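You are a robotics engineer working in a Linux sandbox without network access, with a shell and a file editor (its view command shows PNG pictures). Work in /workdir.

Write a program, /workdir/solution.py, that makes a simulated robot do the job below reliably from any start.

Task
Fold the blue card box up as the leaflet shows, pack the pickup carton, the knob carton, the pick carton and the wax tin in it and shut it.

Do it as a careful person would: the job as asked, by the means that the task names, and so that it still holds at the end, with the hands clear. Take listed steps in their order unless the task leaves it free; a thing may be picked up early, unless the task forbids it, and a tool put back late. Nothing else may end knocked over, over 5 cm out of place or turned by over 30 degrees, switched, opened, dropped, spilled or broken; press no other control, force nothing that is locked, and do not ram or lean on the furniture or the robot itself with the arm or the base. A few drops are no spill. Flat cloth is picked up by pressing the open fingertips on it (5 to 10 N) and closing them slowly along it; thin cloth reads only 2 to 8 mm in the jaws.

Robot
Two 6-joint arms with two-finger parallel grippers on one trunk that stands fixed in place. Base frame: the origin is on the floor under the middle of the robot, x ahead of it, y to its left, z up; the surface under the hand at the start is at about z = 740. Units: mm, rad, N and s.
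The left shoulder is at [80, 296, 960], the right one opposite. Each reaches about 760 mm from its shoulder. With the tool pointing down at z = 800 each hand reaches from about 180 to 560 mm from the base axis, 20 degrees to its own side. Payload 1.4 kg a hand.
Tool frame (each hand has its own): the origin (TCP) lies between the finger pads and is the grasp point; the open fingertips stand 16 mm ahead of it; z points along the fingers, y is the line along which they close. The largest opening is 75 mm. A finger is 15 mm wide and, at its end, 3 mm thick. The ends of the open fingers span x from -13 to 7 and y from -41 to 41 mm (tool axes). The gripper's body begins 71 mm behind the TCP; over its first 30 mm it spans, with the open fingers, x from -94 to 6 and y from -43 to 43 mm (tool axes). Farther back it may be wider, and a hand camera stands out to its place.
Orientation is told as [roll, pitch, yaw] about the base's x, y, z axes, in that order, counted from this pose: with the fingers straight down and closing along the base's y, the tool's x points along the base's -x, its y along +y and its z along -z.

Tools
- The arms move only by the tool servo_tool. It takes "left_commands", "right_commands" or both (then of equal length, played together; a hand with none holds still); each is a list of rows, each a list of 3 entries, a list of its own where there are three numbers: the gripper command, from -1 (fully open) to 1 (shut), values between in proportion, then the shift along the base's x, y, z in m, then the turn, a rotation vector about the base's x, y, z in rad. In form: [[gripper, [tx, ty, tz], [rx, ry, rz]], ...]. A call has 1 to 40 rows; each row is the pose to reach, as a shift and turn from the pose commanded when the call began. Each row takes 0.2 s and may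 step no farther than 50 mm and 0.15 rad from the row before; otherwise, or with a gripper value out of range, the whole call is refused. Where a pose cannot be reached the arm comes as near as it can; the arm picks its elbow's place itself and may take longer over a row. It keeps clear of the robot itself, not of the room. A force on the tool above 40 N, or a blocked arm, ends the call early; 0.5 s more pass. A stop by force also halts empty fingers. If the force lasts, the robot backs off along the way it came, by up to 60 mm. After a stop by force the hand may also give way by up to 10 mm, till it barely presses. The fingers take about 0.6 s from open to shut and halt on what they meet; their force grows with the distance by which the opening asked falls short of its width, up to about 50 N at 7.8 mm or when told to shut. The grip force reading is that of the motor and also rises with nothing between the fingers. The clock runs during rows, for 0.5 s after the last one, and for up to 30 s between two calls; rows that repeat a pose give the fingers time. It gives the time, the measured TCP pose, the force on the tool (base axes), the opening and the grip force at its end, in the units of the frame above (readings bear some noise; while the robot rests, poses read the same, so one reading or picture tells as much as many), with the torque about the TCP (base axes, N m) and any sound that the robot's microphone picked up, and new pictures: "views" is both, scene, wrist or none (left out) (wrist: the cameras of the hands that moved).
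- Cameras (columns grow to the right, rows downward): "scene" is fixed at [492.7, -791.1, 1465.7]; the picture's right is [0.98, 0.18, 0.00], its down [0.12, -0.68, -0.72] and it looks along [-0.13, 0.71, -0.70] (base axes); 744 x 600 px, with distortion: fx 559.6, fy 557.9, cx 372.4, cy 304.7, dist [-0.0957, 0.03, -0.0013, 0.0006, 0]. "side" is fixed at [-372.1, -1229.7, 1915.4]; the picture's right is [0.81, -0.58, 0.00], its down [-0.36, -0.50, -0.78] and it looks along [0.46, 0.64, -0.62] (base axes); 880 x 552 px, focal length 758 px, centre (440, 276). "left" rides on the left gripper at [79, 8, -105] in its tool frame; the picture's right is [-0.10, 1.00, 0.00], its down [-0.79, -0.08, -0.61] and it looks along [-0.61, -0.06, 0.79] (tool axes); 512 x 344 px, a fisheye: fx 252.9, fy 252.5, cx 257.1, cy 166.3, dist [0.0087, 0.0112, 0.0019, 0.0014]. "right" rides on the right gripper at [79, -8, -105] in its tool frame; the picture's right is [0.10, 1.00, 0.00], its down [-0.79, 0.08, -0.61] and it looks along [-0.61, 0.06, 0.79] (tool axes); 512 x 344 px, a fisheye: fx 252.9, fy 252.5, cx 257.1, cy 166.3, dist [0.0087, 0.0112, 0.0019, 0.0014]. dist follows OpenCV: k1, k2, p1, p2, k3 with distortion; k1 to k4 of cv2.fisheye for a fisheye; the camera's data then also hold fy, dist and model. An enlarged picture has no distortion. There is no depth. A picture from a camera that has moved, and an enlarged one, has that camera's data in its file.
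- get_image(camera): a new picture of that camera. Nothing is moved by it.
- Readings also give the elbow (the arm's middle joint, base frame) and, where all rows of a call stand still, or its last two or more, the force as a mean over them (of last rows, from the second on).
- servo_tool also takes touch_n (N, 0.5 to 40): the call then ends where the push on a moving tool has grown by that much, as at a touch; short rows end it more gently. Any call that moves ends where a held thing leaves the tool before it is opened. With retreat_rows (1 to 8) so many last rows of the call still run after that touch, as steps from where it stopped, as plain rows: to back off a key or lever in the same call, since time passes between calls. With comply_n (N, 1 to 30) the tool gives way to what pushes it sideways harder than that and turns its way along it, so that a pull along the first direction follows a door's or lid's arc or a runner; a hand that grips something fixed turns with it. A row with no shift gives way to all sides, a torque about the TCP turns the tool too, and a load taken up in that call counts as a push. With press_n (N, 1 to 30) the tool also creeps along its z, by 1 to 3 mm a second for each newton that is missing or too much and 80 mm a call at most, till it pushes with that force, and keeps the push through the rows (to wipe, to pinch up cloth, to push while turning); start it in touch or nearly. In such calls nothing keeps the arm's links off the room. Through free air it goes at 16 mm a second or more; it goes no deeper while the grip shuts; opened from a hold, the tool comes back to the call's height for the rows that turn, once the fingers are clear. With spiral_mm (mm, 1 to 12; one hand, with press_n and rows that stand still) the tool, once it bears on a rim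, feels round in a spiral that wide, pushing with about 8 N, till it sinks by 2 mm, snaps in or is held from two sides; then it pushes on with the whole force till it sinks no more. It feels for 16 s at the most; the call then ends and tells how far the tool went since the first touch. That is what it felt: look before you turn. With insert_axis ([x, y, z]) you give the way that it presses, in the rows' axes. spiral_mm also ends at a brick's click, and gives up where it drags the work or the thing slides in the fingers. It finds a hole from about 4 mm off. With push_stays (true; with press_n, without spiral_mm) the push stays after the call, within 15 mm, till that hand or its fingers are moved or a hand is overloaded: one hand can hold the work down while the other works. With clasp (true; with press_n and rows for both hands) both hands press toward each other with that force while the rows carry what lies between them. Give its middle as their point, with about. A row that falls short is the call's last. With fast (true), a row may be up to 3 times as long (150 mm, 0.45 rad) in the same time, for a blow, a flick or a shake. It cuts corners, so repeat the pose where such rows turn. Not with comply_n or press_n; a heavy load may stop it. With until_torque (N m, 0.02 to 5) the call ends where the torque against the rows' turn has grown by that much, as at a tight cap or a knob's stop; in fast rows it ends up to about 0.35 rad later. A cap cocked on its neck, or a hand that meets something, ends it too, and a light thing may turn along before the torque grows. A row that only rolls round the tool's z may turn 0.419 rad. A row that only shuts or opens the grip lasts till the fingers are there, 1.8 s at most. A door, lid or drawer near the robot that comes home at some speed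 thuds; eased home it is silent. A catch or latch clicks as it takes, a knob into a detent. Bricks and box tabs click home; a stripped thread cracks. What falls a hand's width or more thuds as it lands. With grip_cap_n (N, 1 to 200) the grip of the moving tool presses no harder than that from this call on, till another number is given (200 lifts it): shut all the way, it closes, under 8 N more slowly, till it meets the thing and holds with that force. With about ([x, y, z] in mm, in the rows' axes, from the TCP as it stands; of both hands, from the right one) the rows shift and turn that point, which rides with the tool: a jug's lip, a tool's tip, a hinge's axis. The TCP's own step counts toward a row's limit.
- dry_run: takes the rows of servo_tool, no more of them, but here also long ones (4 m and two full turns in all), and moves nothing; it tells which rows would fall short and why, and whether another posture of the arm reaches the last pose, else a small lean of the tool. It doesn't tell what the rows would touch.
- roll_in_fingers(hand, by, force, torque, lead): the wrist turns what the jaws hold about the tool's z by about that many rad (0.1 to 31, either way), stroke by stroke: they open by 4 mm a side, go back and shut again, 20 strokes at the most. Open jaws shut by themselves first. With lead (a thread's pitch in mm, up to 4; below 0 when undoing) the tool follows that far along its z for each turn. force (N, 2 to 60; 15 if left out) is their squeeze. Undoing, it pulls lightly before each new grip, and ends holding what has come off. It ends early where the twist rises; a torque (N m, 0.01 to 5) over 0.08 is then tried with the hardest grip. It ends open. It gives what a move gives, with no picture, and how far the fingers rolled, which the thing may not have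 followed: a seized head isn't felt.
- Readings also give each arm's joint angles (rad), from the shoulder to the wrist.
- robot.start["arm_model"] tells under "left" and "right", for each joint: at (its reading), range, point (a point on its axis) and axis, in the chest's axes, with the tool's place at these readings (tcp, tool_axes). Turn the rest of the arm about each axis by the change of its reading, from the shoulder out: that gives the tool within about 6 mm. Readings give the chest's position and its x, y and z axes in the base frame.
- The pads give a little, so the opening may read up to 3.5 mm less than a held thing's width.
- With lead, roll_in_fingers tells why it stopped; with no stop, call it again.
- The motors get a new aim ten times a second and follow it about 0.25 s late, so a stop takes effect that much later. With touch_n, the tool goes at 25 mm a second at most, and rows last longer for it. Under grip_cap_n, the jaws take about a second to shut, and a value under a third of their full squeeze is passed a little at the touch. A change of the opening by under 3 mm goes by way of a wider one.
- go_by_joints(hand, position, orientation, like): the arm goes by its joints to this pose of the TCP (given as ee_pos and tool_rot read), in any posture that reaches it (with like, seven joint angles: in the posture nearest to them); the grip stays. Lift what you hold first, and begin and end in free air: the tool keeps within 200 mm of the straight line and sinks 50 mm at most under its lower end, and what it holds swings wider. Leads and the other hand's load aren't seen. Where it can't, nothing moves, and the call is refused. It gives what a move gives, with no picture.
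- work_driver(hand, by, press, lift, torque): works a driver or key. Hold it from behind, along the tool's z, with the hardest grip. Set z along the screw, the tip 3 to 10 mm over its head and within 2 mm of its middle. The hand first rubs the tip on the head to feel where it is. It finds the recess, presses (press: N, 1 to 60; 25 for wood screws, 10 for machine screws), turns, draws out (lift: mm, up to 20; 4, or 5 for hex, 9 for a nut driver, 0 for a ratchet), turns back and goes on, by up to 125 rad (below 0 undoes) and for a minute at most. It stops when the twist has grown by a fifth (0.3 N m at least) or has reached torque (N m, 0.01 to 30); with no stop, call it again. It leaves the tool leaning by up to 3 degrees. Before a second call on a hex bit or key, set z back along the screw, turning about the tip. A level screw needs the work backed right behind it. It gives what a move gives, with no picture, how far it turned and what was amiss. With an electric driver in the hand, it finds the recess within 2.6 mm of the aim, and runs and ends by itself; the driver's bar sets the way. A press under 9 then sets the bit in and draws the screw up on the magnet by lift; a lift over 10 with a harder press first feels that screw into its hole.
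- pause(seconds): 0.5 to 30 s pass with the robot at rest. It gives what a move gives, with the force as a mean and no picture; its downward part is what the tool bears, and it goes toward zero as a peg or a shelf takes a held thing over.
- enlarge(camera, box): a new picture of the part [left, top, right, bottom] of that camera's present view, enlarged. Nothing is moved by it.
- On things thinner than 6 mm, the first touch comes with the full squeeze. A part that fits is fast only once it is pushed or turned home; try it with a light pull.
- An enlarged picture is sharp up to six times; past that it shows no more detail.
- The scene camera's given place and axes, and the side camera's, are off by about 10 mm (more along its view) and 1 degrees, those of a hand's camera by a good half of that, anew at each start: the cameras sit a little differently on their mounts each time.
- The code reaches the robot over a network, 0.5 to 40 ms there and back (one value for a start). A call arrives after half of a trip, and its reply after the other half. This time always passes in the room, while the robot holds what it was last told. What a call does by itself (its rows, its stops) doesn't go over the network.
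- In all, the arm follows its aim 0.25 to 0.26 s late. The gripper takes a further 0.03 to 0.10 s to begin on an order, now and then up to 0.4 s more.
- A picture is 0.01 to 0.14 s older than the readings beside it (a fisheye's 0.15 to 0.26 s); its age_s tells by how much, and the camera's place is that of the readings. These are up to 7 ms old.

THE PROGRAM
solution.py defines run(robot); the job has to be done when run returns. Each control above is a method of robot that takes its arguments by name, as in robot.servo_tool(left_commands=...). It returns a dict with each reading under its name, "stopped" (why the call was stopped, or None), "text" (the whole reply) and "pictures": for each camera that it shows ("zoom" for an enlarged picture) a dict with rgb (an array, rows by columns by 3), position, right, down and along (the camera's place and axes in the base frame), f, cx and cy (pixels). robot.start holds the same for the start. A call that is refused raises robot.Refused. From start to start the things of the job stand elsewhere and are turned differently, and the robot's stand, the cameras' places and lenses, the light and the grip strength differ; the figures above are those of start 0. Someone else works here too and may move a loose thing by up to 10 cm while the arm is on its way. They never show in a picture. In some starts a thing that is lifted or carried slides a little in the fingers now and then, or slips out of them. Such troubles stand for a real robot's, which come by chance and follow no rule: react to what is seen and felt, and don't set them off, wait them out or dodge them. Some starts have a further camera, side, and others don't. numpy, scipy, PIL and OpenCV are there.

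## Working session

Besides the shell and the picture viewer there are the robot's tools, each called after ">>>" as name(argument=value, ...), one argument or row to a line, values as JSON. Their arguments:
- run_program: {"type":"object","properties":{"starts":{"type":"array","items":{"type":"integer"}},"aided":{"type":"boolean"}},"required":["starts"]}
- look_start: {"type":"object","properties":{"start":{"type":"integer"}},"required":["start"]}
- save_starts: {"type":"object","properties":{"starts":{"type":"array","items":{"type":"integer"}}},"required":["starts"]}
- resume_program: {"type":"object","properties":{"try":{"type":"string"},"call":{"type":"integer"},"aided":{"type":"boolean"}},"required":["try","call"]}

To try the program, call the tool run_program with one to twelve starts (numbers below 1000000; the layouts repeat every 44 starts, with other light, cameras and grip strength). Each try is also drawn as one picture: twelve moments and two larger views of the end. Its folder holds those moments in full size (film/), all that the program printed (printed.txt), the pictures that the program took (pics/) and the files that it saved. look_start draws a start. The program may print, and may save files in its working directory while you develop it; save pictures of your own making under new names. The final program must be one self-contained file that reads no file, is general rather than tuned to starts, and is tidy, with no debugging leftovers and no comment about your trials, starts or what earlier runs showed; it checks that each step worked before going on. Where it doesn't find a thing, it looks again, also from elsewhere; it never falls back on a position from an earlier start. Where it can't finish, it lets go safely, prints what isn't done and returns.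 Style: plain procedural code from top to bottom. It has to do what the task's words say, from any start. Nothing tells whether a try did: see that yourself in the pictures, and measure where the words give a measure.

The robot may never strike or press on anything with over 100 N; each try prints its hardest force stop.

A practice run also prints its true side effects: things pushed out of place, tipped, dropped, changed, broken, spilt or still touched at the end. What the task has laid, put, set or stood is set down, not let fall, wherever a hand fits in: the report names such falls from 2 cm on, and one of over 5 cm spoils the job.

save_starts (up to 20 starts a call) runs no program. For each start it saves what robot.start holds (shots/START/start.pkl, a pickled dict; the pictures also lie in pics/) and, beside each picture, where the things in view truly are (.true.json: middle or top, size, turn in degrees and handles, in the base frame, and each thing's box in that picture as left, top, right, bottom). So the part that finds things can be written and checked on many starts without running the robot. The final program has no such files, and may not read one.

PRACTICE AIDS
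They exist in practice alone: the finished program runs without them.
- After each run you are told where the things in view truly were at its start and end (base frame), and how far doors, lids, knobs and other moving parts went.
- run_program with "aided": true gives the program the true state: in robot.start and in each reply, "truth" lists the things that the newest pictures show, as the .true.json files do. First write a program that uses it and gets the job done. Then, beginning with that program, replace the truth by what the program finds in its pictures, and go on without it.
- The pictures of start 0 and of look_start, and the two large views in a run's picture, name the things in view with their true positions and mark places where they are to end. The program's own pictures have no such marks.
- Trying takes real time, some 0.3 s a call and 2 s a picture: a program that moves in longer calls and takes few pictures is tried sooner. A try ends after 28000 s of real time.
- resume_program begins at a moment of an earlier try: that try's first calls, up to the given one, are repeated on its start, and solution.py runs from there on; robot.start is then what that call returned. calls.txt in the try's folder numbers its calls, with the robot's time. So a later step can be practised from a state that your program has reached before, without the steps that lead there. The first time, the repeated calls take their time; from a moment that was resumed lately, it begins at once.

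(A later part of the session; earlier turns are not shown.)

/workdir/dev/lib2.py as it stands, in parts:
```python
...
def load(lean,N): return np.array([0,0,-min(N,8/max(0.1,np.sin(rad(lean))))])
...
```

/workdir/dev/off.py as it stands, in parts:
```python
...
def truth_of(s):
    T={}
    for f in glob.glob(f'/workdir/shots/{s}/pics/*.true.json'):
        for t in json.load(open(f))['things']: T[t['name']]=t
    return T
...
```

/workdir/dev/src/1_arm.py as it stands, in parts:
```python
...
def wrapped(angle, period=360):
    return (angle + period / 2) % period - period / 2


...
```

```bash
cd /workdir/dev; cat lib2.py | head -330; ls
```

```text
# articulated box
PAN={'FW':('F',0,81.4,0,1),'WT':('FW',0,134.5,0,1),'IW':('WT',0,141.1,0,1),'BW':('F',0,-81.4,0,-1),'LID':('BW',0,-134.5,0,-1),'FL':('LID',0,-287.5,0,-1)}
for s_,n_ in((1,'+'),(-1,'-')):
    PAN.update({'S'+n_:('F',101.5*s_,0,s_,0),'FE'+n_:('S'+n_,0,78.2,0,1),'BE'+n_:('S'+n_,0,-78.2,0,-1),'W'+n_:('LID',97.1*s_,0,s_,0)})
SG={1:'+',-1:'-'}
def frame(n,st):
    if n=='F':
        R=rot(2,rad(st['th'])); t=np.array([st['x'],st['y'],741.5+st.get('z',0)])
        a=st.get('pitch',0)
        if a:
            c=np.array([0,81.4*np.sign(a),0]); Q=rot(0,-rad(a)); R,t=R@Q,t+R@(c-Q@c)
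        return R,t
    par,u,v,du,dv=PAN[n]; R,t=frame(par,st); Q=rotv(rad(st.get(n,0))*np.array([dv,-du,0.])); c=np.array([u,v,0.])
    return R@Q,t+R@(c-Q@c)
def pt(n,st,u,v,w=0):
    R,t=frame(n,st); return R@[u,v,w]+t
def path(a,b,n):
    ks=set(a)|set(b)
    return [{k:a.get(k,0)+(b.get(k,0)-a.get(k,0))*(i+1)/n for k in ks} for i in range(n)]
ST={}
def sense(pic=True,say=False):
    """state from the truth"""
    if pic and not S['robot'].__class__.__name__=='Mock':
        zoom(np.array([ST.get('x',354),ST.get('y',-99)-60,760]),210)
    for t in S['r'].get('truth',[]):
        n=t['name']
        if S['robot'].__class__.__name__=='Mock' and ST: break
        if n=='blue card box': ST.update(x=t['centre'][0],y=t['centre'][1],th=(t['yaw']+360)%360-180)
        elif 'now' in t and 'blue' in n: ST[AB[n[14:]]]=t['now']*SIGN.get(AB[n[14:]],1)
    usebox(ST)
    if say: print('ST',' '.join(f'{k}={v:.0f}' for k,v in ST.items() if abs(v)>1))
    return dict(ST)
SIGN={}
def usebox(st): B.update(o=np.array([st['x'],st['y'],740.]),R=rot(2,rad(st['th'])))
def expect(**k):
    ST.update(k)
def raise_to(h,z=900):
    p,R=A[h]['goal']; return (np.r_[p[:2],max(z,p[2])],R)
def lifted(h,pose,z):
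    p,R=pose[:2]
    low=min((p+R@np.array(c))[2] for c in((0,40,16),(0,-40,16),(90,0,-115),(-94,43,-71),(-94,-43,-71)))
    return np.clip(ik(h,p+[0,0,max(0,z-low)],R)[0],Q_LO+0.05,Q_HI-0.05)
def travel(h,w,z=820,**k):
    """go over the top to waypoint w, by joint-space interpolation"""
    qa,qb=lifted(h,A[h]['goal'],z),lifted(h,w,z); n=int(np.abs(qb-qa).max()/0.1)+1
    mid=[fk(h,lifted(h,fk(h,qa+(qb-qa)*(i+1)/n),z)) for i in range(n)]
    return [fk(h,qa)]+[(*m,w[2],None,45) for m in mid]+[w]
def tipv(h,f):
    p,R=true(h); return L(p+R@[-3,f*S['r'][h+'_finger_gap']/2,16])
def ang(n):
    for t in S['r'].get('truth',[]):
        if 'now' in t and 'blue' in t['name'] and AB[t['name'][14:]]==n: return t['now']
def wait(t): S['r']=S['robot'].pause(seconds=t)
def torque(h):
    """wrench that the hand exerts, from the joints' deflection, box axes, about the TCP"""
    q=ik(h,*meas(h))[0]; w=np.linalg.solve(jac(h,q).T,KP*(ik(h,*A[h]['cmd'])[0]-q)*1000)
    return (w[:3]@B['R']).round(0),(w[3:]@B['R']/1000).round(2)
def withm(w,M):
    w=list(w); w[3]=w[3]+np.r_[0,0,0,1000*np.array(M)]; return w
def axis(n,st):
    par,u,v,du,dv=PAN[n]; return frame(par,st)[0]@[dv,-du,0]
def hinge(n,st):
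    """origin and axes (along hinge, outward, normal) of the unfolded panel n"""
    par,u,v,du,dv=PAN[n]; R,t=frame(par,st)
    return R@[u,v,0]+t,R@np.array([[dv,du,0],[-du,dv,0],[0,0,1.]])
def hway(H,p,lean,gap,f,flip,F=(0,0,0),ff=None,pitch=0,step=None):
    """tip of the outer (f=1) or inner (f=-1) finger at p in hinge axes; lean>0 tips the hand inward"""
    o,M=H; R=M@rot(0,rad(lean))@rot(1,rad(pitch))@rot(2,0 if flip>0 else np.pi)@R0; F=M@np.array(F,float); ff=f if ff is None else ff
    return (o+M@np.array(p,float)-R@[-3,f*flip*gap/2,16],R,gap,np.r_[F,np.cross(R@[-3,ff*flip*gap/2,16],F)],step)
def htip(h,H,f,flip):
    p,R=true(h); return (p+R@[-3,f*flip*S['r'][h+'_finger_gap']/2,16]-H[0])@H[1]
WIDTH={'WT':57.5,'S':53.5,'W':45.9,'FL':44.5,'IW':50.9}
def hlean(h,H):
    z=true(h)[1][:,2]@H[1]; return np.degrees(np.arctan2(z[1],-z[2]))
def bestflip(h,H,t,top,pitch=0):
    return max((1,-1),key=lambda k:min(room_margin(h,*hway(H,(t,0,0),l,55,-1,k,pitch=pitch)[:2])[0] for l in (0,top)))
def report_tips(h,H,flip,n,t):
    r=S['r']; print(f"{t}:g{r[h+'_finger_gap']} f{r[h+'_finger_force']} l{hlean(h,H):.1f} o{htip(h,H,1,flip)[1:]} i{htip(h,H,-1,flip)[1:]} e{ang(n)}")
MOCK=lambda: type(S['robot']).__name__=='Mock'
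def load(lean,N): return np.array([0,0,-min(N,8/max(0.1,np.sin(rad(lean))))])
def held(n,st,t,flip,r=20,gap=0,pitch=0,down=5,M=0,step=None):
    """the panel n between the fingertips, r from its hinge"""
    y=rad(st[n]); H=hinge(n,st)
    w=hway(H,(t,r*np.cos(y),r*np.sin(y)),st[n]-90,gap,0,flip,F=(0,0,-down),pitch=pitch,step=step)
    return withm(w,H[1][:,0]*M)
FINGER=np.array([(x,y*(3.5+.18*D),16-D) for D in range(0,46,3) for x in (7,-3,-13-.84*D) for y in (-1,1)])
def touch(n,st,u,v,R,F=0,clear=0,inside=None,step=None):
    """closed fingers against the outer face of panel n, the tip over (u,v)"""
    Q,t=frame(n,st); P=(FINGER-[-3,0,16])@R.T@Q+[u,v,0]
    P=P[inside(P)] if inside else P
    p=Q@[u,v,-1.5-clear-P[:,2].max()]+t; f=Q[:,2]*F
    return (p-R@[-3,0,16],R,0,np.r_[f,np.cross(R@[-3,0,16],f)],step)
def press(h,p,R,N=14):
    go(h,*travel(h,at((p[0],p[1],9),R,0,x=-3),z=830)); settle(h,1.5,2)
    go(h,at((p[0],p[1],-2),R,0,x=-3),step=4); go(h,at((p[0],p[1],0),R,0,x=-3,F=(0,0,-N)),step=4)
def unpress(h):
    p,R=A[h]['goal']; go(h,(p+[0,0,2],R),step=8); go(h,fk(h,lifted(h,(p,R),830)))
def ear_way(n,st,yaw0=0,lean=20,over=125,pitch=0):
    s=1 if n[2]=='+' else -1; e=1 if n[0]=='F' else -1; Rb=rot(2,rad(st['th']))
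    def w(y,F=None,clear=0,z=28):
        R=Rb@rotv(rad(np.array([-e*lean,pitch,0])))@rot(2,rad(yaw0+s*e*(max(y,55)-90)))@R0
        return touch(n,{**st,n:y},s*(101.5+z),e*(78.2+43),R,(0.44*y+8)*0.037 if F is None else F,clear,lambda P:s*P[:,0]<156)
    a=w(st.get(n,0),0,12); up=lambda x:(x[0]+[0,0,55],x[1],0)
    b=w(over-55,0,6)
    return [up(a),a],[w(y,z=np.interp(y,(80,over),(32,20))) for y in np.linspace(st.get(n,0),over,13)],[w(y,0,z=20) for y in np.linspace(over,over-55,5)[1:]]+[b,up(b)]
def push_ear(h,n,st,**k):
    a,b,c=ear_way(n,st,**k)
    go(h,*travel(h,a[0],z=830),a[1]); settle(h,2,1)
    go(h,*b,step=12)
    H=A[h]; g=b[-1]
    for i in range(2):
        e=ik(h,*H['goal'])[0]-qtrue(h); H['lag']=np.clip(H['lag']+e,-3*FRIC,3*FRIC); go(h,g)
    print('over',angles()); wait(4)
    go(h,*c,step=20); print('done',angles())
def grip(h,g,n=1):
    H=A[h]; return play({h:[(*H['goal'],g,H.get('wr',np.zeros(6)))]*n})
def carry(h,n,st,nx,t=0):
    st={**st,n:90}; nx={**st,**nx}
    flip=max((1,-1),key=lambda f:min(room_margin(h,*held(n,s,t,f,r=25)[:2])[0] for s in (st,nx)))
    go(h,*travel(h,held(n,st,t,flip,r=80,gap=36,down=0),z=830),held(n,st,t,flip,r=25,gap=36,down=0)); settle(h,1.5,2); grip(h,0,6)
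    go(h,*[held(n,s,t,flip,r=25,down=1) for s in path(st,nx,5)],step=20); settle(h,1.5,2)
    grip(h,36,3); go(h,held(n,nx,t,flip,r=80,gap=36,down=0))
    if MOCK(): ST.update(nx)
def park(h):
    s=SIDE[h]; go(h,*travel(h,(np.array([300,330.*s,930]),R0,None),z=850))
def nudge(h,s,st,pitch):
    n='S'+SG[s]; R=rot(2,rad(st['th']))@rotv(rad(np.array([-20,pitch,0])))@rot(2,rad(0 if s>0 else -90))@R0
    w=lambda y,F,clear=0: touch(n,{**st,n:y},s*(101.5+40),55,R,F,clear,lambda P:s*P[:,0]<155)
    a=w(75,0,6); up=(a[0]+[0,0,40],R,0)
    go(h,*travel(h,up,z=830),a); go(h,w(85,1),w(95,3),step=6); print('nudge',angles()); wait(1); go(h,w(90,0),a,up,step=10); print('after',angles())
def front_way(st,u=0,yaw0=0,pitch=0):
    Rb=rot(2,rad(st['th'])); out=[]; i0=st.get('IW',15); f=1 if yaw0 else -1
    #            FW WT IW lean gap Fn Ft l
    K=np.array([(0,0,i0,28,0,0,0,48),(20,7,i0+12,28,0,2,0,40),(45,8,i0+14,28,0,3,0,36),(70,8,i0+14,28,0,3.5,0,28),(89,10,i0+16,28,60,6,1,17),
                (90,30,i0+18,25,60,10,3.5,18),(90,60,i0+18,18,56,10,3.5,22),(90,80,i0+20,8,46,10,3,26)],float)
    for x in np.arange(0,len(K)-0.99,0.5):
        k=[np.interp(x,range(len(K)),c) for c in K.T]; s={**st,'FW':k[0],'WT':k[1],'IW':k[2]}
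        R=Rb@rot(1,rad(pitch))@rot(0,-rad(k[3]))@rot(2,rad(yaw0))@R0
        w=touch('IW',s,u,141.1+k[7],R,k[5],0,lambda P:P[:,1]<192.5)
        tip=w[0]+R@[-3,0,16]; g=k[4]; Q,t=frame('IW',s); F=Q@[0,k[6],k[5]]
        if x>=4: tip=Q@[u,141.1+k[7],-1.5]+t
        out.append((tip-R@[-3,f*g/2,16],R,g,np.r_[F,np.cross(R@[-3,f*g/2,16],F)]))
    R=Rb@rot(1,rad(pitch))@rot(2,rad(yaw0))@R0
    down=lambda z,g,N: (pt('F',st,u,82.9,z)-R@[-3,-f*g/2,16],R,g,np.r_[0,0,-N,np.cross(R@[-3,0,16],[0,0,-N])])
    return out,down
def lean_on(h,F):
    p,R=A[h]['goal']; F=B['R']@np.array(F,float); return (p,R,None,np.r_[F,np.cross(R@[-3,0,16],F)])
def moment(n,y): return 0.0045*(0.38*y+5.6)*1000*{'S':1,'W':0.75,'FL':1.1,'BW':1.3}[n.strip('+-')]
def push(h,n,st,t,flip=None,verbose=False,hold=4,**k):
    a,b,c=push_way(n,st,t,flip,**k); H=hinge(n,st); pr=lambda t:report_tips(h,H,flip,n,t)
    go(h,*travel(h,a[0],z=830),a[1]); settle(h,1.5,2)
    if ang(n) is None: zh(h,flip,40)
    if verbose:
        for i,j in zip((0,2,4,6,8,11,14,17,20),(2,4,6,8,11,14,17,20,24)): go(h,*b[i:j],step=6); pr(j)
    else: go(h,*b[:4],step=6); go(h,*b[4:],step=8)
    for i in range(3):
        e=ik(h,*A[h]['goal'])[0]-qtrue(h); A[h]['lag']=np.clip(A[h]['lag']+e,-3*FRIC,3*FRIC); go(h,b[-1])
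        if i==2: pr('over')
    wait(hold); go(h,*c,step=15); print('done',angles())
def push_way(n,st,t,flip,over=160,lean=0,pitch=0,g=30,extra=7,P=5):
    H=hinge(n,st); w=WIDTH[n.strip('+-')]; y0=st.get(n,0)
    def wp(y,load=1,clear=0,up=0,down=0):
        c,s=np.cos(rad(y)),np.sin(rad(y)); M=moment(n,y)*load
        if y<90:
            p=np.array([t,w*c+1.5*s+clear,max(-1,w*s-1.5*c-np.interp(y,(20,45,70,90),(11,7,8,15)))+up]); k=np.interp(y,(25,60),(1,0))
            F=k*np.array([0,-P,0.7*M/w])*load+(1-k)*np.array([0,-M/w*s,M/w*c])
        else:
            r=np.interp(y,(90,115,over),(w-17,w-23,w-15)); p=np.array([t,r*c+1.5*s+clear,r*s-1.5*c+up]); F=M/r*np.array([0,-s*np.interp(y,(110,over),(.9,.6)),c])+[0,0,-load*np.interp(y,(135,160),(0,extra))]
        return hway(H,p,lean+np.interp(y,(45,80),(-8,0)),np.interp(y,(25,80),(w+14,g)),1,flip,F=F+[0,0,-down],pitch=pitch)
    back=0.62*(over-9)-12; y0=np.clip(y0,3,20)
    return ([wp(y0,0,9,60),wp(y0,0,9,4)],[wp(y0,0,8),wp(y0,0,0),wp(y0,.5),wp(y0)]+[wp(y) for y in np.r_[np.linspace(y0,30,5)[1:],np.linspace(30,over,17)[1:]]],
            [wp(y,0) for y in np.linspace(over,back,7)[1:]]+[wp(back,0,0,45)])
def lift(h,n,st,t,top=35,N=16,P=0,past=5,pitch=0,hold=2,verbose=False,flip=None):
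    """pinch-roll: leaves the flat panel raised a little"""
    width=WIDTH[n.strip('+-')]; H=hinge(n,st); e=width+10; a=-2.6; flip=flip or bestflip(h,H,t,top,pitch); dz=0
    def pr(t): report_tips(h,H,flip,n,f"{t} F{S['r'][h+'_wrist_force'][2]:.0f}")
    w=lambda p,a,g,f,**k:hway(H,np.add(p,(0,0,dz)),a,g,f,flip,pitch=pitch,**k)
    sunk=lambda: 0 if MOCK() else true(h)[0][2]-A[h]['goal'][0][2]
    K=[(0,0,0),(0,0,.3),(0,0,.6),(0,-.3,1),(.4,-.6,1),(.9,-.8,1),(1.4,-1,1),(2,-1,1)][max(0,int((width-past+3.4*8-75)/3.4+1)):]
    g=width-past+3.4*len(K)
    go(h,*travel(h,w((t,e,40),a,g,1),z=830),w((t,e,6),a,g,1)); settle(h)
    if ang(n) is None: zh(h,flip,40)
    go(h,w((t,e,-5),a,g,1),w((t,e,-1.5),a,g,1,F=(0,0,-11),ff=0),step=4); dz+=sunk()-1
    go(h,w((t,e,-1.5),a,g,1,F=(0,0,-N),ff=0),step=4); dz+=sunk(); l0=hlean(h,H)+np.degrees(3/g)
    if verbose: pr('down')
    for i,(rise,ff,k) in enumerate(K+[K[-1]]):
        if i==len(K) and S['r'][h+'_finger_force']>6.5: break
        g-=3.4 if i<len(K) else 3.1; e=max(e-2.2,width)
        if rise and not MOCK(): a+=np.clip(l0-np.degrees(3/g)+rise-hlean(h,H),-0.5,1.2)
        go(h,w((t,e,-1.5),a,g,1,F=(0,-P*k,-N),ff=ff))
        if verbose or i>=len(K)-1: pr(i)
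    v=0 if MOCK() else width-S['r'][h+'_finger_gap']-3; N+=4
    wp=lambda a,g,z=1.5,N=N,dv=0,P=P+3: w((t,v+dv,z),a,g,-1,F=load(a,N)+[0,-np.clip(10.3+load(a,N)[2]*np.sin(rad(a)),0,P),0])
    W_=[wp(x,g,dv=3*np.cos(rad(x)),z=1.5+3*np.sin(rad(x))) for x in np.linspace(a,top,12)]
    if verbose:
        for i in (0,3,6): go(h,*W_[i:i+3],step=4); pr('roll')
        W_=W_[9:]
    go(h,*W_,step=4); pr('top')
    wait(hold)
    g0=min(75,width+16)
    go(h,wp(top,g0,N=6,P=0),wp(top,g0,9,0,-2,0),step=8); go(h,wp(top,g0,55,0,-5,0))
def push_way(n,st,t,flip,over=160,lean=0,pitch=0,g=30,extra=7,P=5):
    H=hinge(n,st); w=WIDTH[n.strip('+-')]; y0=np.clip(st.get(n,0),3,70); d=np.clip(w*np.sin(rad(y0))-2,4,13)
    def wp(y,load=1,clear=0,up=0):
        c,s=np.cos(rad(y)),np.sin(rad(y)); M=moment(n,y)*load
        if y<90:
            p=np.array([t,w*c+1.5*s+clear,w*s-1.5*c-np.interp(y,(75,90),(d,d+2))+up]); k=np.interp(y,(30,75),(1,0))
            F=k*np.array([0,-P,0.5*M/w])*load+(1-k)*np.array([0,-1.3*M/w,0])
        else:
            r=np.interp(y,(90,120,over),(w-d-2,w-21,w-15)); p=np.array([t,r*c+1.5*s+clear,r*s-1.5*c+up]); F=M/r*np.array([0,-s*np.interp(y,(100,over),(1,.6)),c])+[0,0,-load*np.interp(y,(135,160),(0,extra))]
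        return hway(H,p,lean+np.interp(y,(60,90),(-8,0)),np.interp(y,(25,80),(w+14,g)),1,flip,F=F,pitch=pitch)
    back=0.62*(over-9)-12
    return ([wp(y0,0,9,60),wp(y0,0,9,4)],[wp(y0,0,8),wp(y0,0,0),wp(y0,.5),wp(y0)]+[wp(y) for y in np.linspace(y0,over,21)[1:]],
            [wp(y,0) for y in np.linspace(over,back,7)[1:]]+[wp(back,0,0,45)])
def flap_grip(st,flip,gap,r=22,u=0,F=(0,0,0)):
    Q,t=frame('FL',st); z=Q[:,1]; y=flip*Q[:,2]; R=np.c_[np.cross(y,z),y,z]
    return (Q@[u,-287.5-r,0]+t-R@[-3,0,16],R,gap,np.r_[F,np.cross(R@[-3,0,16],F)])
def lid_tip(st,flip,F=0,clear=0,u=0,d=22):
    e=st['BW']+st['LID']; Rb=rot(2,rad(st['th'])); Q,t=frame('LID',st)
    R=Rb@rot(0,rad(np.interp(e,(60,120,180),(15,10,0))))@rot(2,0 if flip>0 else np.pi)@R0
    up=-R[:,2] if e<75 else None
    if e<95:
        ridge=Q@[u,-287.5,0]+t; k=np.interp(e,(20,95),(2.1,1.5)); fwd=np.cross(-R[:,2],Rb[:,0])
        tip=ridge+R[:,2]*d-fwd*(k+3.5+.18*d*np.interp(e,(80,95),(1,0))+clear)
    else: tip=Q@[u,-287.5+d,-1.5-clear-3.5*abs(np.sin(rad(e+5)))]+t
    f=Q[:,2]*F+Rb[:,1]*F*np.interp(e,(20,70),(1.5,0))
    return (tip-R@[-3,0,16],R,0,np.r_[f,np.cross(R@[-3,0,16],f)])
def wing_grip(st,s,gap,flip=1,F=0,back=0,lean=None):
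    e=st['BW']+st['LID']; Rb=rot(2,rad(st['th'])); lean=e-50 if lean is None else lean
    R=Rb@rot(0,-rad(lean))@rot(2,flip*np.pi/2)@R0; f=frame('LID',st)[0][:,2]*F
    return (pt('W'+SG[s],st,s*(97.1+31),-250)-R@[-3,0,8+back],R,gap,np.r_[f,np.cross(R@[-3,0,8],f)])
ITEM={'pickup carton':(46,26,(8,0),-90),'knob carton':(36,24,(64,5),-90),'wax tin':(47,19,(-52,-33),0),'pick carton':(38,18,(-52,28),0)}
def pack(h,name,x,y,yaw):
    w,ht,(u,v),py=ITEM[name]
    mk=lambda a,z,g:(np.array([x,y,740+z])-rot(2,rad(a))@R0@[-3,0,16],rot(2,rad(a))@R0,g)
    a=max((yaw,yaw+180),key=lambda a:room_margin(h,*mk(a,6,0)[:2])[0]); g=min(75,w+26)
    go(h,*travel(h,mk(a,60,g),z=830),mk(a,35,g)); settle(h); go(h,mk(a,6,g),step=10); grip(h,w-6,5); print(name,S['r'][h+'_finger_gap'],S['r'][h+'_finger_force'],end=' ')
    R=ori(py); go(h,*travel(h,at((u,v,85),R,w-6,x=-3),z=830),at((u,v,45),R,w-6,x=-3)); settle(h); go(h,at((u,v,7.5),R,w-6,x=-3),step=10)
    print(tipv(h,0)); grip(h,w+8,3); go(h,at((u,v,85),R,w+8,x=-3))
def lid_tip(st,flip,F=0,clear=0,u=0,d=20):
    """closed fingers behind the lid near its ridge"""
    e=st['BW']+st['LID']; Rb=rot(2,rad(st['th'])); Q,t=frame('LID',st); lean=np.interp(e,(10,60,125,156),(28,22,22,34))
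    R=Rb@rot(0,rad(lean))@rot(2,0 if flip>0 else np.pi)@R0; fwd=np.cross(-R[:,2],Rb[:,0]); ridge=Q@[u,-287.5,0]+t
    if e+lean<100: tip=ridge+R[:,2]*d-fwd*(2+3.5+.18*d+clear)
    else: tip=Q@[u,-287.5+d,-1.5-clear-3.5*abs(np.sin(rad(e+lean)))]+t
    f=Q[:,2]*F+Rb[:,1]*F*np.interp(e,(20,70),(1.2,0))
    return (tip-R@[-3,0,16],R,0,np.r_[f,np.cross(R@[-3,0,16],f)])
def pack(h,name,x,y,yaw):
    w,ht,(u,v),py=ITEM[name]
    for i in range(3):
        mk=lambda a,z,g:(np.array([x,y,740+z])-rot(2,rad(a))@R0@[-5,0,16],rot(2,rad(a))@R0,g)
        a=max((yaw,yaw+180),key=lambda a:room_margin(h,*mk(a,6,0)[:2])[0]); g=min(75,w+26)
        go(h,*travel(h,mk(a,60,g),z=830),mk(a,35,g)); settle(h); go(h,mk(a,5,g),step=10); grip(h,0,5); print(name,S['r'][h+'_finger_gap'],S['r'][h+'_finger_force'],end=' ')
        go(h,mk(a,85,0),step=15)
        if MOCK() or S['r'][h+'_finger_gap']>w-5: break
        grip(h,g,3); zoom(np.array([x,y,750]),50); t=[t for t in S['r']['truth'] if t['name']==name][0]; x,y=t['centre'][:2]; yaw=t['yaw']
    R=ori(py); go(h,*travel(h,at((u,v,85),R,0,x=-5),z=830),at((u,v,45),R,0,x=-5)); settle(h); go(h,at((u,v,6.5),R,0,x=-5),step=10)
    print(S['r'][h+'_finger_gap']); grip(h,w+8,3); go(h,at((u,v,85),R,w+8,x=-5))
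def flap_tip(st,N,T=0,clear=0,r=28,u=0,lean=45,yaw=0):
    Q,t=frame('FL',st); R=rot(2,rad(st['th']))@rot(0,-rad(lean))@rot(2,rad(yaw))@R0
    w=touch('FL',st,u,-287.5-r,R,N,clear,lambda P:(P[:,1]>-332)&(P[:,1]<-287)); f=Q[:,2]*N-Q[:,1]*T
    return (w[0],R,0,np.r_[f,np.cross(R@[-3,0,16],f)])
def straddle(st,u=45,d=25,r=31,N=0,P=0,clear=0,lean=None,gap=None,up=0):
    """one fingertip on the lid, d behind its ridge, the other on the flap, r below it"""
    Rb=rot(2,rad(st['th'])); Ql=frame('LID',st)[0]; Qf=frame('FL',st)[0]
    a=pt('LID',st,u,-287.5+d,-1.5-up); b=pt('FL',st,u,-287.5-r,-1.5-clear); e=(b-a)@Rb
    gap=np.linalg.norm(e) if gap is None else gap; lean=np.degrees(np.arctan2(-e[2],e[1])) if lean is None else lean
    R=Rb@rot(0,-rad(lean))@R0; p=a-R@[-3,-gap/2,16]; fa,fb=Ql[:,2]*P,Qf[:,2]*N
    return (p,R,gap,np.r_[fa+fb,np.cross(a-p,fa)+np.cross(R@[-3,gap/2,16],fb)])
camutil.py
coll.py
e1.py
e10.py
e11.py
e12.py
e13.py
e14.py
e15.py
e16.py
e17.py
e18.py
e19.py
e2.py
e20.py
e21.py
e22.py
e23.py
e24.py
e25.py
e26.py
e27.py
e28.py
e29.py
e3.py
e30.py
e4.py
e5.py
e6.py
e7.py
e8.py
e9.py
flatfit.py
kin.py
lib0.py
lib1.py
lib2.py
mk.py
mock.py
mont.py
off.py
plan.py
spheres.pkl
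src
stations.py
```

View /workdir/start0/pics/000_scene.png

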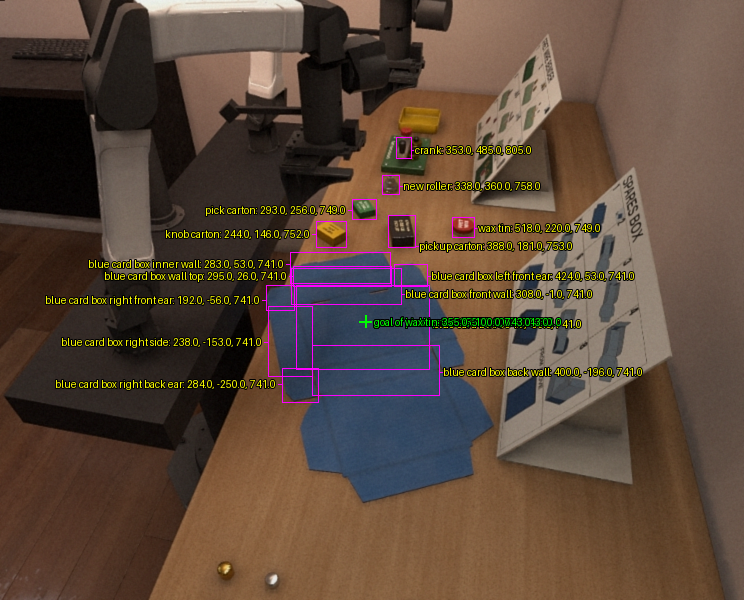

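```bash
cd /workdir/dev; for f in e15 e16 e14 e17 e18 e28 e30; do echo "## $f"; cat $f.py; done; cat stations.py
```

```text
## e15
def run(robot):
    init(robot); h='right'; st=sense(False)
    lift(h,'S+',st,-20,top=35); st=sense()
    two_push('S+',st); st=sense()
    carry(h,'S+',st,dict(x=370,y=-105,th=-5)); st=sense()
    lift(h,'S-',st,-20,top=35); st=sense()
    two_push('S-',st,True); st=sense()
    lift(h,'IW',st,0,top=40); st=sense(say=True)
    press(h,(0,-25),ori(0,0,-20)); st=sense()
    for n in ('FE+','FE-'): push_ear('left',n,st,pitch=-20 if n=='FE+' else 10)
    st=sense(say=True)
## e16
def run(robot):
    init(robot); h='right'; st=sense(False)
    if MOCK(): ST.update(x=380,y=-105,th=-8); ST['S+']=ST['S-']=88; st=sense()
    lift(h,'WT',st,0,top=40); st=sense(say=True)
    press(h,(0,-25),ori(0,0,-20)); st=sense(); h='left'
    for s in (1,-1):
        push_ear(h,'FE'+SG[s],st,pitch=-20 if s>0 else 10,over=145); nudge(h,s,st,-22 if s>0 else 0)
    st=sense(say=True)
    W_=front_way(st,u=0)
    a=W_[0]; a0=(a[0]+B['R']@[0,10,3],a[1],0)
    go(h,*travel(h,(a0[0]+[0,0,40],a[1],0),z=830),a0); settle(h,2,1)
    def pr(i): print(i,tipv(h,-1)[1:],tipv(h,1)[1:],S['r'][h+'_finger_force'],round(S['r'][h+'_wrist_force'][2]),*[f'{n}{ang(n)}' for n in ('FW','WT','IW','FE+','FE-','S+','S-')])
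    go(h,*W_[:6],step=10)
    for i,w in enumerate(W_[6:],6):
        go(h,w,step=10); pr(i)
        if i%3==0: zoom(W(0,70,40),110)
    grip(h,0,5); pr('shut'); zoom(W(0,70,40),110)
    grip(h,50,3); p,R=A[h]['goal']; go(h,(p+[0,0,90],R)); park(h); unpress('right'); park('right'); sense(say=True)
## e14
def run(robot):
    init(robot); h='left'; st=sense(False)
    if MOCK():
        st=dict(x=380,y=-105,th=-8,IW=13); usebox(st); press('right',(0,-25),ori(0,0,-20))
    A['right']['wr']=lean_on('right',(0,0,-14))[3]
    W_,down=front_way(st,u=0)
    a=W_[0]; a0=(a[0]+B['R']@[0,10,0],a[1],0)
    go(h,*travel(h,(a0[0]+[0,0,40],a[1],0),z=830),a0); settle(h,2,1)
    def pr(i): print(i,tipv(h,-1)[1:],tipv(h,1)[1:],S['r'][h+'_finger_force'],np.round(S['r'][h+'_wrist_force'][1:]),*[f'{n}{ang(n)}' for n in ('FW','WT','IW','FE+','FE-','S+','S-')],angles()[:22] if 'box' in angles() else '')
    pr('s'); go(h,*W_[:7],step=10); pr(6)
    go('right',lean_on('right',(0,3,-18)))
    for i,w in enumerate(W_[7:],7):
        go(h,w,step=10); pr(i)
    zoom(W(0,70,40),110)
    go('right',lean_on('right',(0,0,-14)))
    for z,N in ((40,12),(25,14),(12,14)): go(h,down(z,38,N),step=6); pr(z)
    zoom(W(0,70,40),110)
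    go(h,down(14,38,2)); go(h,down(14,24,2),step=3); pr('24'); go(h,down(14,12,2),step=3); pr('12')
    grip(h,0,5); pr('shut'); zoom(W(0,70,40),110)
    grip(h,40,3); p,R=A[h]['goal']; go(h,(p+[0,0,90],R)); park(h); unpress('right'); park('right'); sense(say=True)
## e17
def run(robot):
    init(robot); h='left'; st=sense(False)
    if MOCK():
        ST.update(x=380,y=-105,th=-8); st=sense(); go(h,*travel(h,front_way(st)[0][-1]))
    W_,down=front_way(st,u=0)
    def pr(i): print(i,tipv(h,-1)[1:],S['r'][h+'_finger_gap'],S['r'][h+'_finger_force'],round(S['r'][h+'_wrist_force'][2]),*[f'{n}{ang(n)}' for n in ('FW','WT','IW')],angles()[:22] if 'box' in angles() else '')
    go(h,down(7,38,0),step=6); settle(h,1.5,2); pr('down')
    for g in (28,18,11): go(h,down(7,g,2),step=3); pr(g)
    grip(h,0,5); pr('squeeze')
    go(h,down(4,0,22),step=3); pr('load')
    grip(h,7,3); pr('7'); wait(1); pr('7')
    grip(h,10.5,3); pr('ease'); wait(1); pr('ease')
    go(h,down(3,10.5,0),step=3)
    grip(h,24,3); pr('open'); grip(h,40,2); pr('open'); p,R=A[h]['goal']; go(h,(p+[0,0,70],R)); grip(h,0,4); pr('up')
    R=ori(0); go(h,at((0,76.5,62),R,0,x=-3)); settle(h); go(h,at((0,76.5,52),R,0,x=-3),step=4); pr('touch')
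    for N in (15,28): go(h,at((0,76.5,54),R,0,x=-3,F=(0,0,-N)),step=4); pr('press')
    unpress(h); pr('up'); zoom(W(0,70,40),110); park(h)
## e18
def run(robot):
    init(robot); h='left'; st=sense(False)
    if MOCK(): ST.update(x=383,y=-100,th=-9); park('right')
    ST.update({'FW':90,'WT':88,'IW':92,'FE+':90,'FE-':90,'S+':90,'S-':90,'BE+':-13,'BE-':-38}); st=sense()
    carry('left','FW',st,dict(x=385,y=0,th=0),t=0); st=sense(say=True)
    for n in ('BE+','BE-'): two_ear(n,st,130); st=sense()
    for s in (1,-1):
        n='W'+SG[s]
        t=float((pt('LID',st,0,-222)-hinge(n,st)[0])@hinge(n,st)[1][:,0])
        lift('right',n,st,t,top=38); st=sense()
        two_push(n,st,spots=LIDSPOTS,ts=(t-20,t,t+20),over=135); st=sense()
    lift('right','FL',st,0,top=40); st=sense()
    two_push('FL',st,spots=LIDSPOTS,over=168); st=sense(say=True)
## e28
import time
def run(robot):
    init(robot); h='right'; l='left'; st=sense(False); t0=time.time()
    if MOCK(): ST.update(x=385,y=2,th=1); park('right'); park('left'); press('left',(0,10),ori(0,0,28),12)
    ST.update({'FW':90,'WT':88,'IW':92,'FE+':90,'FE-':90,'S+':90,'S-':90,'BE+':100,'BE-':92,'W+':93,'FL':102,'W-':91,'BW':6.5,'LID':0}); st=dict(ST); usebox(st)
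    def pr(i,h='right'): sense(); print(i,tipv(h,0)[1:],np.round(S['r'][h+'_wrist_force'][1:]),*[f'{n}{ang(n)}' for n in ('BW','LID','FL')],f"{ST['x']:.0f} {ST['y']:.0f}",angles()[:26] if 'box' in angles() else '')
    way=lambda a,b,n:[{**st,'BW':b_,'LID':l} for b_,l in np.linspace(a,b,n)[1:]]
    A[l]['wr']=lean_on(l,(0,0,-12))[3]; go(l,lean_on(l,(0,0,-15)))
    R=ori(0); un=lambda y,F,c=0,up=0: at((0,-287.5-30*np.cos(rad(y))+(5+c)*np.sin(rad(y)),3+30*np.sin(rad(y))+3*np.cos(rad(y))+up),R,0,x=-3,F=(0,-F*np.sin(rad(y)),-F*np.cos(rad(y))))
    go(h,*travel(h,un(102,0,18,70),z=830),un(102,0,18,15)); go(h,*[un(y,(104-y)/12) for y in np.linspace(100,22,9)],step=8); settle(h,2,2); pr('unbend'); go(h,un(40,0),un(60,0,10),un(70,0,15,60),step=12); pr('rest')
    st['FL']=ang('FL') or 58
    if MOCK(): st['FL']=58
    up=[{**st,'BW':b,'LID':b/12,'FL':st['FL']+8-b/4} for b in np.linspace(3,58,11)]; u=-45; flip=1; s0=up[0]
    go(h,*travel(h,flap_grip(s0,flip,30,r=75,u=u),z=830),flap_grip(s0,flip,30,u=u)); settle(h,1.5,2); grip(h,0,5)
    go(h,*[flap_grip(s,flip,0,u=u,F=frame('LID',s)[0][:,2]*1.2) for s in up[1:]],step=12); pr('up')
    back=[{**st,'BW':b,'LID':1} for b in (48,40,32,24)]
    go(h,*[flap_grip(s,flip,0,u=u) for s in back],step=12); grip(h,30,3); go(h,flap_grip(back[-1],flip,30,r=75,u=u)); grip(h,0,3)
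    go(h,*travel(h,(np.array([300,-400,1000.]),R0,0),z=960)); unpress(l); pr('free'); zoom(pt('BW',st,0,-110),60); print(angles())
    for n,a in (('knob carton',(244,146,-35)),('pickup carton',(388,181,-76)),('wax tin',(518,220,0)),('pick carton',(293,256,123))): pack(l,n,*a)
    shut(st,pr)
def shut(st,pr):
    h='right'; l='left'; fl=st['FL']; st.update(x=ST['x'],y=ST['y'],th=ST['th'],BW=21,LID=1)
    way=lambda a,b,n:[{**st,'BW':b_,'LID':l} for b_,l in np.linspace(a,b,n)[1:]]
    R=ori(20,0,35); go(l,*travel(l,at((2,0,36),R,0,x=-3),z=830)); settle(l,1.5,2); go(l,at((2,0,25),R,0,x=-3),step=4); go(l,at((2,0,27),R,0,x=-3,F=(0,0,-12)),step=4)
    K=np.array([(21,1),(70,10),(89,20),(90,45),(90,66)]); u=-50; flip=1
    a=lid_tip(st,flip,0,14,u=u); go(h,*travel(h,(a[0]+[0,-20,90],a[1],0),z=940),a); settle(h,2,1)
    for i in range(4):
        go(h,*[lid_tip(s,flip,1.3 if i<2 else 1.6,u=u) for s in way(K[i],K[i+1],6)],step=12)
        if i==1:
            pr(K[i+1]); p,R=A[l]['goal']; go(l,(p+[0,0,2],R),step=8); go(l,(p+[0,70,60],R),(p+[0,220,90],R))
    settle(h,1.5,2); pr('down'); st.update(x=ST['x'],y=ST['y'],th=ST['th'],BW=90,LID=66)
    k=0.005; need=lambda s:(lambda N:(N,(0.11-N*(0.028+0.153*np.cos(rad(s['FL']))))/(0.153*np.sin(rad(s['FL'])))))(k*(s['FL']-fl)/0.028)
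    tip=lambda s,**kw:flap_tip(s,*need(s),u=30,**kw)
    go(l,flap_tip(st,0,clear=40,u=30),flap_tip(st,0,clear=6,u=30)); settle(l,1.5,2); s={**st,'FL':fl+9,'LID':68}; go(l,tip(s),step=5); pr('take',l)
    go(h,lid_tip(st,flip,0,3,u=u),lid_tip(st,flip,0,45,u=u),step=12); R=ori(0); b=lambda z,N=0,F=0:at((0,-96.5,z),R,0,x=-3,F=(0,F,-N))
    go(h,b(130),b(70),b(8)); settle(h,1.5,1); go(h,b(-3),b(-1,12),step=4); go(h,b(-1,12,2)); pr('back',l)
    for fl_,lid in ((85,68),(100,68),(108,69),(106,73),(100,78)):
        n={**st,'FL':fl_,'LID':lid}; go(l,*[tip(x) for x in path(s,n,3)],step=5); s=n; pr((fl_,lid),l)
    go(l,flap_tip({**s,'FL':96},0,clear=3,u=30),step=5); p,R=A[l]['goal']; go(l,(p+[0,25,45],R)); pr('let',l)
    R=ori(0,0,15); top=lambda z,N=0:at((20,55,z),R,0,x=-3,F=(0,0,-N)); go(l,top(125)); go(l,top(100),top(52,3),top(50,10),step=8); pr('press',l)
    go(l,top(52),top(70),step=5); go(l,top(130)); unpress(h); park(l); park(h); wait(5); pr('end'); zoom(W(0,40,50),110); print(angles())
## e30
import time
def run(robot):
    init(robot); h='right'; l='left'; st=sense(False); t0=time.time()
    if MOCK(): ST.update(x=385,y=2,th=1); park('right'); park('left'); go(h,*travel(h,(np.array([300,-400,1000.]),R0,0),z=960))
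    ST.update({'FW':90,'WT':88,'IW':92,'FE+':90,'FE-':90,'S+':90,'S-':90,'BE+':100,'BE-':92,'W+':93,'FL':102,'W-':91,'BW':6.5,'LID':0}); st=dict(ST); usebox(st)
    def pr(i,h='right'): sense(); print(i,tipv(h,0)[1:],np.round(S['r'][h+'_wrist_force'][1:]),*[f'{n}{ang(n)}' for n in ('BW','LID','FL')],f"{ST['x']:.0f} {ST['y']:.0f}",angles()[:26] if 'box' in angles() else '')
    way=lambda a,b,n:[{**st,'BW':b_,'LID':l} for b_,l in np.linspace(a,b,n)[1:]]
    st['FL']=58
    for n,a in (('knob carton',(244,146,-35)),('pickup carton',(388,181,-76)),('wax tin',(518,220,0)),('pick carton',(293,256,123))): pack(l,n,*a)
    shut(st,pr)
def shut(st,pr):
    h='right'; l='left'; fl=st['FL']; st.update(x=ST['x'],y=ST['y'],th=ST['th'],BW=17,LID=0)
    way=lambda a,b,n:[{**st,'BW':b_,'LID':l} for b_,l in np.linspace(a,b,n)[1:]]
    R=ori(0,0,40); go(l,*travel(l,at((-4,10,36),R,0,x=-3),z=830)); settle(l,1.5,2); go(l,at((-4,10,25),R,0,x=-3),step=4); go(l,at((-4,10,27),R,0,x=-3,F=(0,0,-11)),step=4)
    K=np.array([(17,0),(75,12),(90,40),(90,52),(90,66)]); u=-35; flip=1
    a=lid_tip(st,flip,0,35,u=u); go(h,*travel(h,(a[0]+[0,-20,90],a[1],0),z=940),a,lid_tip(st,flip,0,10,u=u)); settle(h,2,1)
    for i in range(4):
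        go(h,*[lid_tip(s,flip,1.3 if i<1 else 1.6,u=u) for s in way(K[i],K[i+1],6)],step=12)
        if i==1:
            pr(K[i+1]); p,R=A[l]['goal']; go(l,(p+[0,0,2],R),step=8); go(l,(p+[0,75,52],R),(p+[0,200,70],R)); pr('off')
    settle(h,1.5,2); pr('down'); st.update(x=ST['x'],y=ST['y'],th=ST['th'],BW=90,LID=66)
    def pr2(i):
        sense(); print(i,tipv(l,-1)[1:],tipv(l,1)[1:],np.round(S['r'][l+'_wrist_force'][1:]),*[f'{n}{ang(n)}' for n in ('BW','LID','FL')],f"{ST['x']:.0f} {ST['y']:.0f}")
    s={**st,'FL':fl+2}; k=dict(lean=42,gap=75)
    a=straddle(s,up=5,**k); go(l,(a[0]+[0,90,35],a[1],75),(a[0]+[0,15,30],a[1],75),a); settle(l,1.5,2); go(l,straddle(s,P=1.2,**k),step=5); pr2('take')
    a=lid_tip(st,flip,0,3,u=u); go(h,a,(a[0]+[0,-60,5],a[1]),step=12); R=ori(0,0,-9); b=lambda z,N=0,F=0:at((10,-88.5-0.16*max(z,0),z),R,0,x=-3,F=(0,F,-N))
    R2=ori(0,0,-25); go(h,at((0,-120,130),R2,0,x=-3),b(70),b(8)); settle(h,1.5,1); go(h,b(-3),b(-1,12),step=4); go(h,b(-1,12,2)); pr2('back')
    w=straddle(s,P=1.2,clear=7); lean=np.degrees(np.arcsin(-w[1][:,2]@B['R'][:,1]))
    go(l,*[straddle(s,P=1.2,gap=75,lean=x) for x in np.linspace(42,lean,6)[1:]],w,step=12); settle(l,1.5,1); pr2('over')
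    tip=lambda s:straddle(s,P=np.interp(s['LID'],(67,74,84),(1.2,2.2,4)),N=0.0024*(s['FL']-fl)/0.031)
    for fl_,lid in ((85,67),(103,68),(103,74),(102,78)):
        n={**st,'FL':fl_,'LID':lid}; go(l,*[tip(x) for x in path(s,n,3)],step=6); s=n; pr2((fl_,lid))
    g=A[l]['gap']; go(l,straddle(s,P=2,lean=35,gap=g),straddle(s,P=2,lean=20,gap=g+4),straddle(s,P=2,lean=8,gap=58),step=6); pr2('let')
    go(l,*[straddle({**s,'LID':x},P=p,lean=8,gap=58) for x,p in ((86,3),(90,4),(91,8))],step=5); pr2('press')
    s['LID']=90; go(l,straddle(s,lean=8,gap=58),straddle(s,lean=8,gap=58,up=12),step=4); pr2('free'); go(l,straddle(s,lean=8,gap=58,up=70)); unpress(h); park(l); park(h); pr2('clear'); wait(20); pr2('end'); zoom(W(0,40,50),110); print(angles())
import glob,time,sys
exec(''.join(open(f).read() for f in sorted(glob.glob('/workdir/dev/src/[1-4]_*.py'))))
flat=dict(x=0,y=0,turn=0,**{n:0. for n in FOLDS})
walls={'side+':89,'side-':89}
front={**walls,'front ear+':90,'front ear-':90,'front':90,'top':92,'inner':87}
ears={**front,'back ear+':90,'back ear-':90}
def sc(p): return '  --' if p is None else f'{p.score:3.0f}{p.hand[0]}'
def closing(b):
    b={**b,**ears,'wing+':90,'wing-':90,'flap':60}
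    st=lambda bw,l,**k:{**b,'back':bw,'lid':l,**k}
    up=[pinch_flap(st(a,a/12,flap=68-a/4),30,r,1.2) for a,r in((0,75),(0,22),(30,22),(58,22),(24,75))]
    push=[behind_lid(st(*a),1.5) for a in((17,0),(45,6),(75,12),(90,40))]+[behind_lid(st(17,0),0,35)]
    hold=[fingertip(over_floor(b,-4,10,27),leaning(b,0,0,40),0,-11*UP)]
    take=[astride_ridge(st(90,66),1,lean=42,gap=75)]; r66=[behind_lid(st(90,66),1.5)]
    tuck=[astride_ridge(st(90,66),1,clear=7),astride_ridge(st(90,68,flap=103),1,3),astride_ridge(st(90,90),8,lean=8,gap=58)]
    stop=[behind_box(b,-1,12),behind_box(b,70)]
    o=[sweep('right',up)[1]]
    for l,r in((hold,push),(take,r66),(tuck,stop)):
        bl,ml=sweep('left',l); br,mr=sweep('right',r); o+=[ml,mr,off_arm(bl,br).min()]
    return ' '.join(f'{min(x,99):3.0f}' for x in o)
if __name__=='__main__':
  stage=sys.argv[1]; e=int(sys.argv[2]); room.update(near=e,far=e+425)
  for x,y,t in eval(sys.argv[3]):
    b={**flat,'x':x,'y':y,'turn':t}; t0=time.time()
    if stage=='A':
        o=[plan_lift({**b,'side-':89},'side+'),plan_fold({**b,'side-':89,'side+':17},'side+',160),plan_fold({**b,'side+':89,'side-':17},'side-',160),plan_lift({**b,**walls},'inner'),
           plan_fold({**b,**walls},'front ear+',145),plan_fold({**b,**walls},'front ear-',145),plan_fold({**b,**walls,'side+':80},'side+',95),plan_fold({**b,**walls,'side-':80},'side-',95),plan_roll({**b,**walls,'inner':15,'front ear+':84,'front ear-':84})]
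    if stage=='B':
        b.update(front)
        o=[plan_fold(b,'back ear+',150),plan_fold(b,'back ear-',150)]; b.update(ears)
        o+=[plan_lift(b,'wing+'),plan_fold({**b,'wing+':17},'wing+',156),plan_lift(b,'wing-'),plan_fold({**b,'wing+':90,'wing-':17},'wing-',156)]; b.update({'wing+':90,'wing-':90})
        o+=[plan_lift(b,'flap'),plan_fold({**b,'flap':17},'flap',103)]
    print(x,y,t,closing(b) if stage=='C' else ' '.join(map(sc,o)),f'{time.time()-t0:.0f}s' if stage!='C' else '',flush=True)
```

```bash
cd /workdir/dev; cat mock.py; cat mk.py; cat > /tmp/t1.py <<'E'
exec(open('/workdir/dev/off.py').read())
for s in range(20):
    T=truth_of(s); b=T['blue card box']
    r=pickle.load(open(f'/workdir/shots/{s}/start.pkl','rb'))
    print(s,'box',np.round(b['centre'][:2]),round(wrapped(b['yaw']+180)),'|',*[f"{n[:5]}{np.round(T[n]['centre'][:2]).astype(int)}" for n in ('pickup carton','knob carton','pick carton','wax tin','new roller') if n in T], list(r['pictures']))
E
python3 /tmp/t1.py
```

```text
import sys,pickle,os,numpy as np
from scipy.spatial.transform import Rotation as Rot
R0=np.diag([-1.,1,-1])
class Refused(Exception): pass
class Mock:
    Refused=Refused
    def __init__(s,start):
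        s.start=pickle.load(open(f'/workdir/shots/{start}/start.pkl','rb')); s.r=dict(s.start); s.n=0; s.traj=[]
        import json
        s.start['truth']=s.r['truth']=json.load(open(f'/workdir/shots/{start}/pics/000_scene.true.json'))['things']
        s.P={h:(np.array(s.r[h+'_ee_pos']),Rot.from_euler('xyz',s.r[h+'_tool_rot']).as_matrix()@R0) for h in('left','right')}
    def servo_tool(s,**k):
        s.r=dict(s.r); s.n+=1; P0=dict(s.P)
        n=max(len(k.get(h+'_commands',[])) for h in s.P)
        for i in range(n):
          for h in s.P:
            if h+'_commands' not in k: continue
            g,t,w=k[h+'_commands'][i]; p,R=P0[h][0]+1000*np.array(t),Rot.from_rotvec(w).as_matrix()@P0[h][1]
            assert np.linalg.norm(p-s.P[h][0])<50 and Rot.from_matrix(R@s.P[h][1].T).magnitude()<0.15,'step'
            s.P[h]=(p,R); s.r[h+"_finger_gap"]=(1-g)*37.5; s.r[h+"_finger_force"]=7
            s.r[h+'_ee_pos']=p.round(1).tolist(); s.r[h+'_tool_rot']=Rot.from_matrix(R@R0).as_euler('xyz').tolist()
          s.traj.append((s.n,dict(s.P),{h:s.r[h+'_finger_gap'] for h in s.P}))
        s.r['time']+=0.2*n+0.5; s.r['text']='time'
        return s.r
    def pause(s,seconds): return s.r
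    def get_image(s,camera): return s.r
    def enlarge(s,camera,box): return {**s.r,'pictures':{'zoom':s.r['pictures'][camera]}}
if __name__=='__main__':
    src=open('/workdir/solution.py').read(); os.makedirs('/tmp/mock',exist_ok=True); os.chdir('/tmp/mock')
    g={}; exec(src,g); g['show']=lambda *a:None
    m=Mock(int(sys.argv[1]) if len(sys.argv)>1 else 0)
    try: g['run'](m); print('mock ok',m.n,'calls',round(m.r['time']),'s')
    except SystemExit: print('mock FAILED at call',m.n+1)
    k={}; exec(open('/workdir/dev/lib1.py').read()+open('/workdir/dev/coll.py').read(),k)
    bad={}
    for n,P,_ in m.traj:
        c=k['clearance'](P['left'],P['right']); b=min(k['body_clear'](h,P[h]) for h in P)
        if c<6 or b<10: o=bad.get(n,(99,99)); bad[n]=(min(o[0],round(c)),min(o[1],round(b)))
    print('tight (call: arms, body)',bad)
"""mk.py eN [run call]: build solution.py, embedding the commanded poses of that moment"""
import sys,glob,pickle,re,numpy as np
src=open('/workdir/dev/lib1.py').read()+open('/workdir/dev/lib2.py').read()+open('/workdir/dev/plan.py').read()
if len(sys.argv)>2:
    d=glob.glob('/workdir/runs/'+sys.argv[2]+'*')[0]; call=int(sys.argv[3])
    line=[l for l in open(d+'/calls.txt') if re.match(r'\s*%d\b'%call,l)][0]; print(line[:150])
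    t=float(re.search(r'(\d+\.\d+) ?s',line).group(1))
    log=[l for l in pickle.load(open(d+'/log.pkl','rb')) if isinstance(l,tuple)]
    cmd={}
    for l in log:
        if l[-1]<=t+0.06: cmd[l[0]]=l[1].tolist(); tt=l[-1]
    print('log time',tt,'call time',t)
    src+=f'RESUME={cmd!r}\n'
src+=open(f'/workdir/dev/{sys.argv[1]}.py').read()
open('/workdir/solution.py','w').write(src)
0 box [354. -99.] 25 | picku[388 181] knob [244 146] pick [293 256] wax t[518 220] new r[338 360] ['scene', 'right', 'left', 'side']
1 box [ 471. -127.] -40 | picku[573 218] knob [370 174] pick [620  91] wax t[375 103] new r[388 310] ['scene', 'right', 'left', 'side']
2 box [ 430. -201.] -9 | picku[553 105] knob [371  59] pick [621 -27] wax t[318 175] ['scene', 'right', 'left', 'side']
3 box [ 419. -141.] 8 | picku[705 116] knob [550 100] pick [442 144] wax t[535 191] ['scene', 'right', 'left', 'side']
4 box [425. -80.] -18 | picku[422 183] knob [546 146] pick [692 183] wax t[463 352] new r[388 360] ['scene', 'right', 'left', 'side']
5 box [ 376. -138.] 25 | picku[516  97] knob [239 124] pick [431 266] wax t[332 144] new r[338 310] ['scene', 'right', 'left', 'side']
6 box [ 441. -173.] -15 | picku[636 118] knob [379 177] pick [463  88] wax t[539 195] new r[438 260] ['scene', 'right', 'left', 'side']
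7 box [ 296. -186.] 6 | picku[512 128] knob [495 -55] pick [494  51] wax t[333  83] new r[288 210] ['scene', 'right', 'left', 'side']
8 box [444. -45.] -1 | picku[653 119] knob [536 224] pick [364 236] wax t[642 273] new r[388 360] ['scene', 'right', 'left', 'side']
9 box [ 427. -130.] 6 | picku[488 331] knob [505 110] pick [308 121] wax t[671 155] new r[388 360] ['scene', 'right', 'left', 'side']
10 box [ 370. -212.] 29 | picku[521 118] knob [480  55] pick [267  52] wax t[196 181] ['scene', 'right', 'left', 'side']
11 box [ 463. -170.] -6 | picku[560 206] knob [650 250] pick [480 153] wax t[291  78] new r[388 360] ['scene', 'right', 'left', 'side']
12 box [ 479. -218.] -34 | picku[616 215] knob [375 111] pick [504 228] wax t[279   5] new r[388 310] ['scene', 'right', 'left', 'side']
13 box [ 428. -245.] -10 | picku[312 -31] knob [518  70] pick [287 148] wax t[384  72] ['scene', 'right', 'left', 'side']
14 box [ 347. -134.] -32 | picku[476  96] knob [344 153] pick [444 245] wax t[579  55] new r[338 260] ['scene', 'right', 'left', 'side']
15 box [ 378. -160.] -4 | picku[444 135] knob [446 265] pick [280 202] wax t[232  46] new r[338 310] ['scene', 'right', 'left', 'side']
16 box [ 435. -133.] -5 | picku[577 169] knob [304 180] pick [419 208] wax t[457 315] new r[388 360] ['scene', 'right', 'left', 'side']
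17 box [ 513. -142.] -13 | picku[632 100] knob [525 232] pick [339  61] wax t[420 166] new r[438 310] ['scene', 'right', 'left', 'side']
18 box [ 385. -188.] -20 | picku[690 140] knob [508 188] pick [275  32] wax t[384 171] new r[388 260] ['scene', 'right', 'left', 'side']
19 box [ 464. -221.] 15 | picku[407  49] knob [390 155] pick [555 103] wax t[272 127] new r[388 260] ['scene', 'right', 'left', 'side']
```

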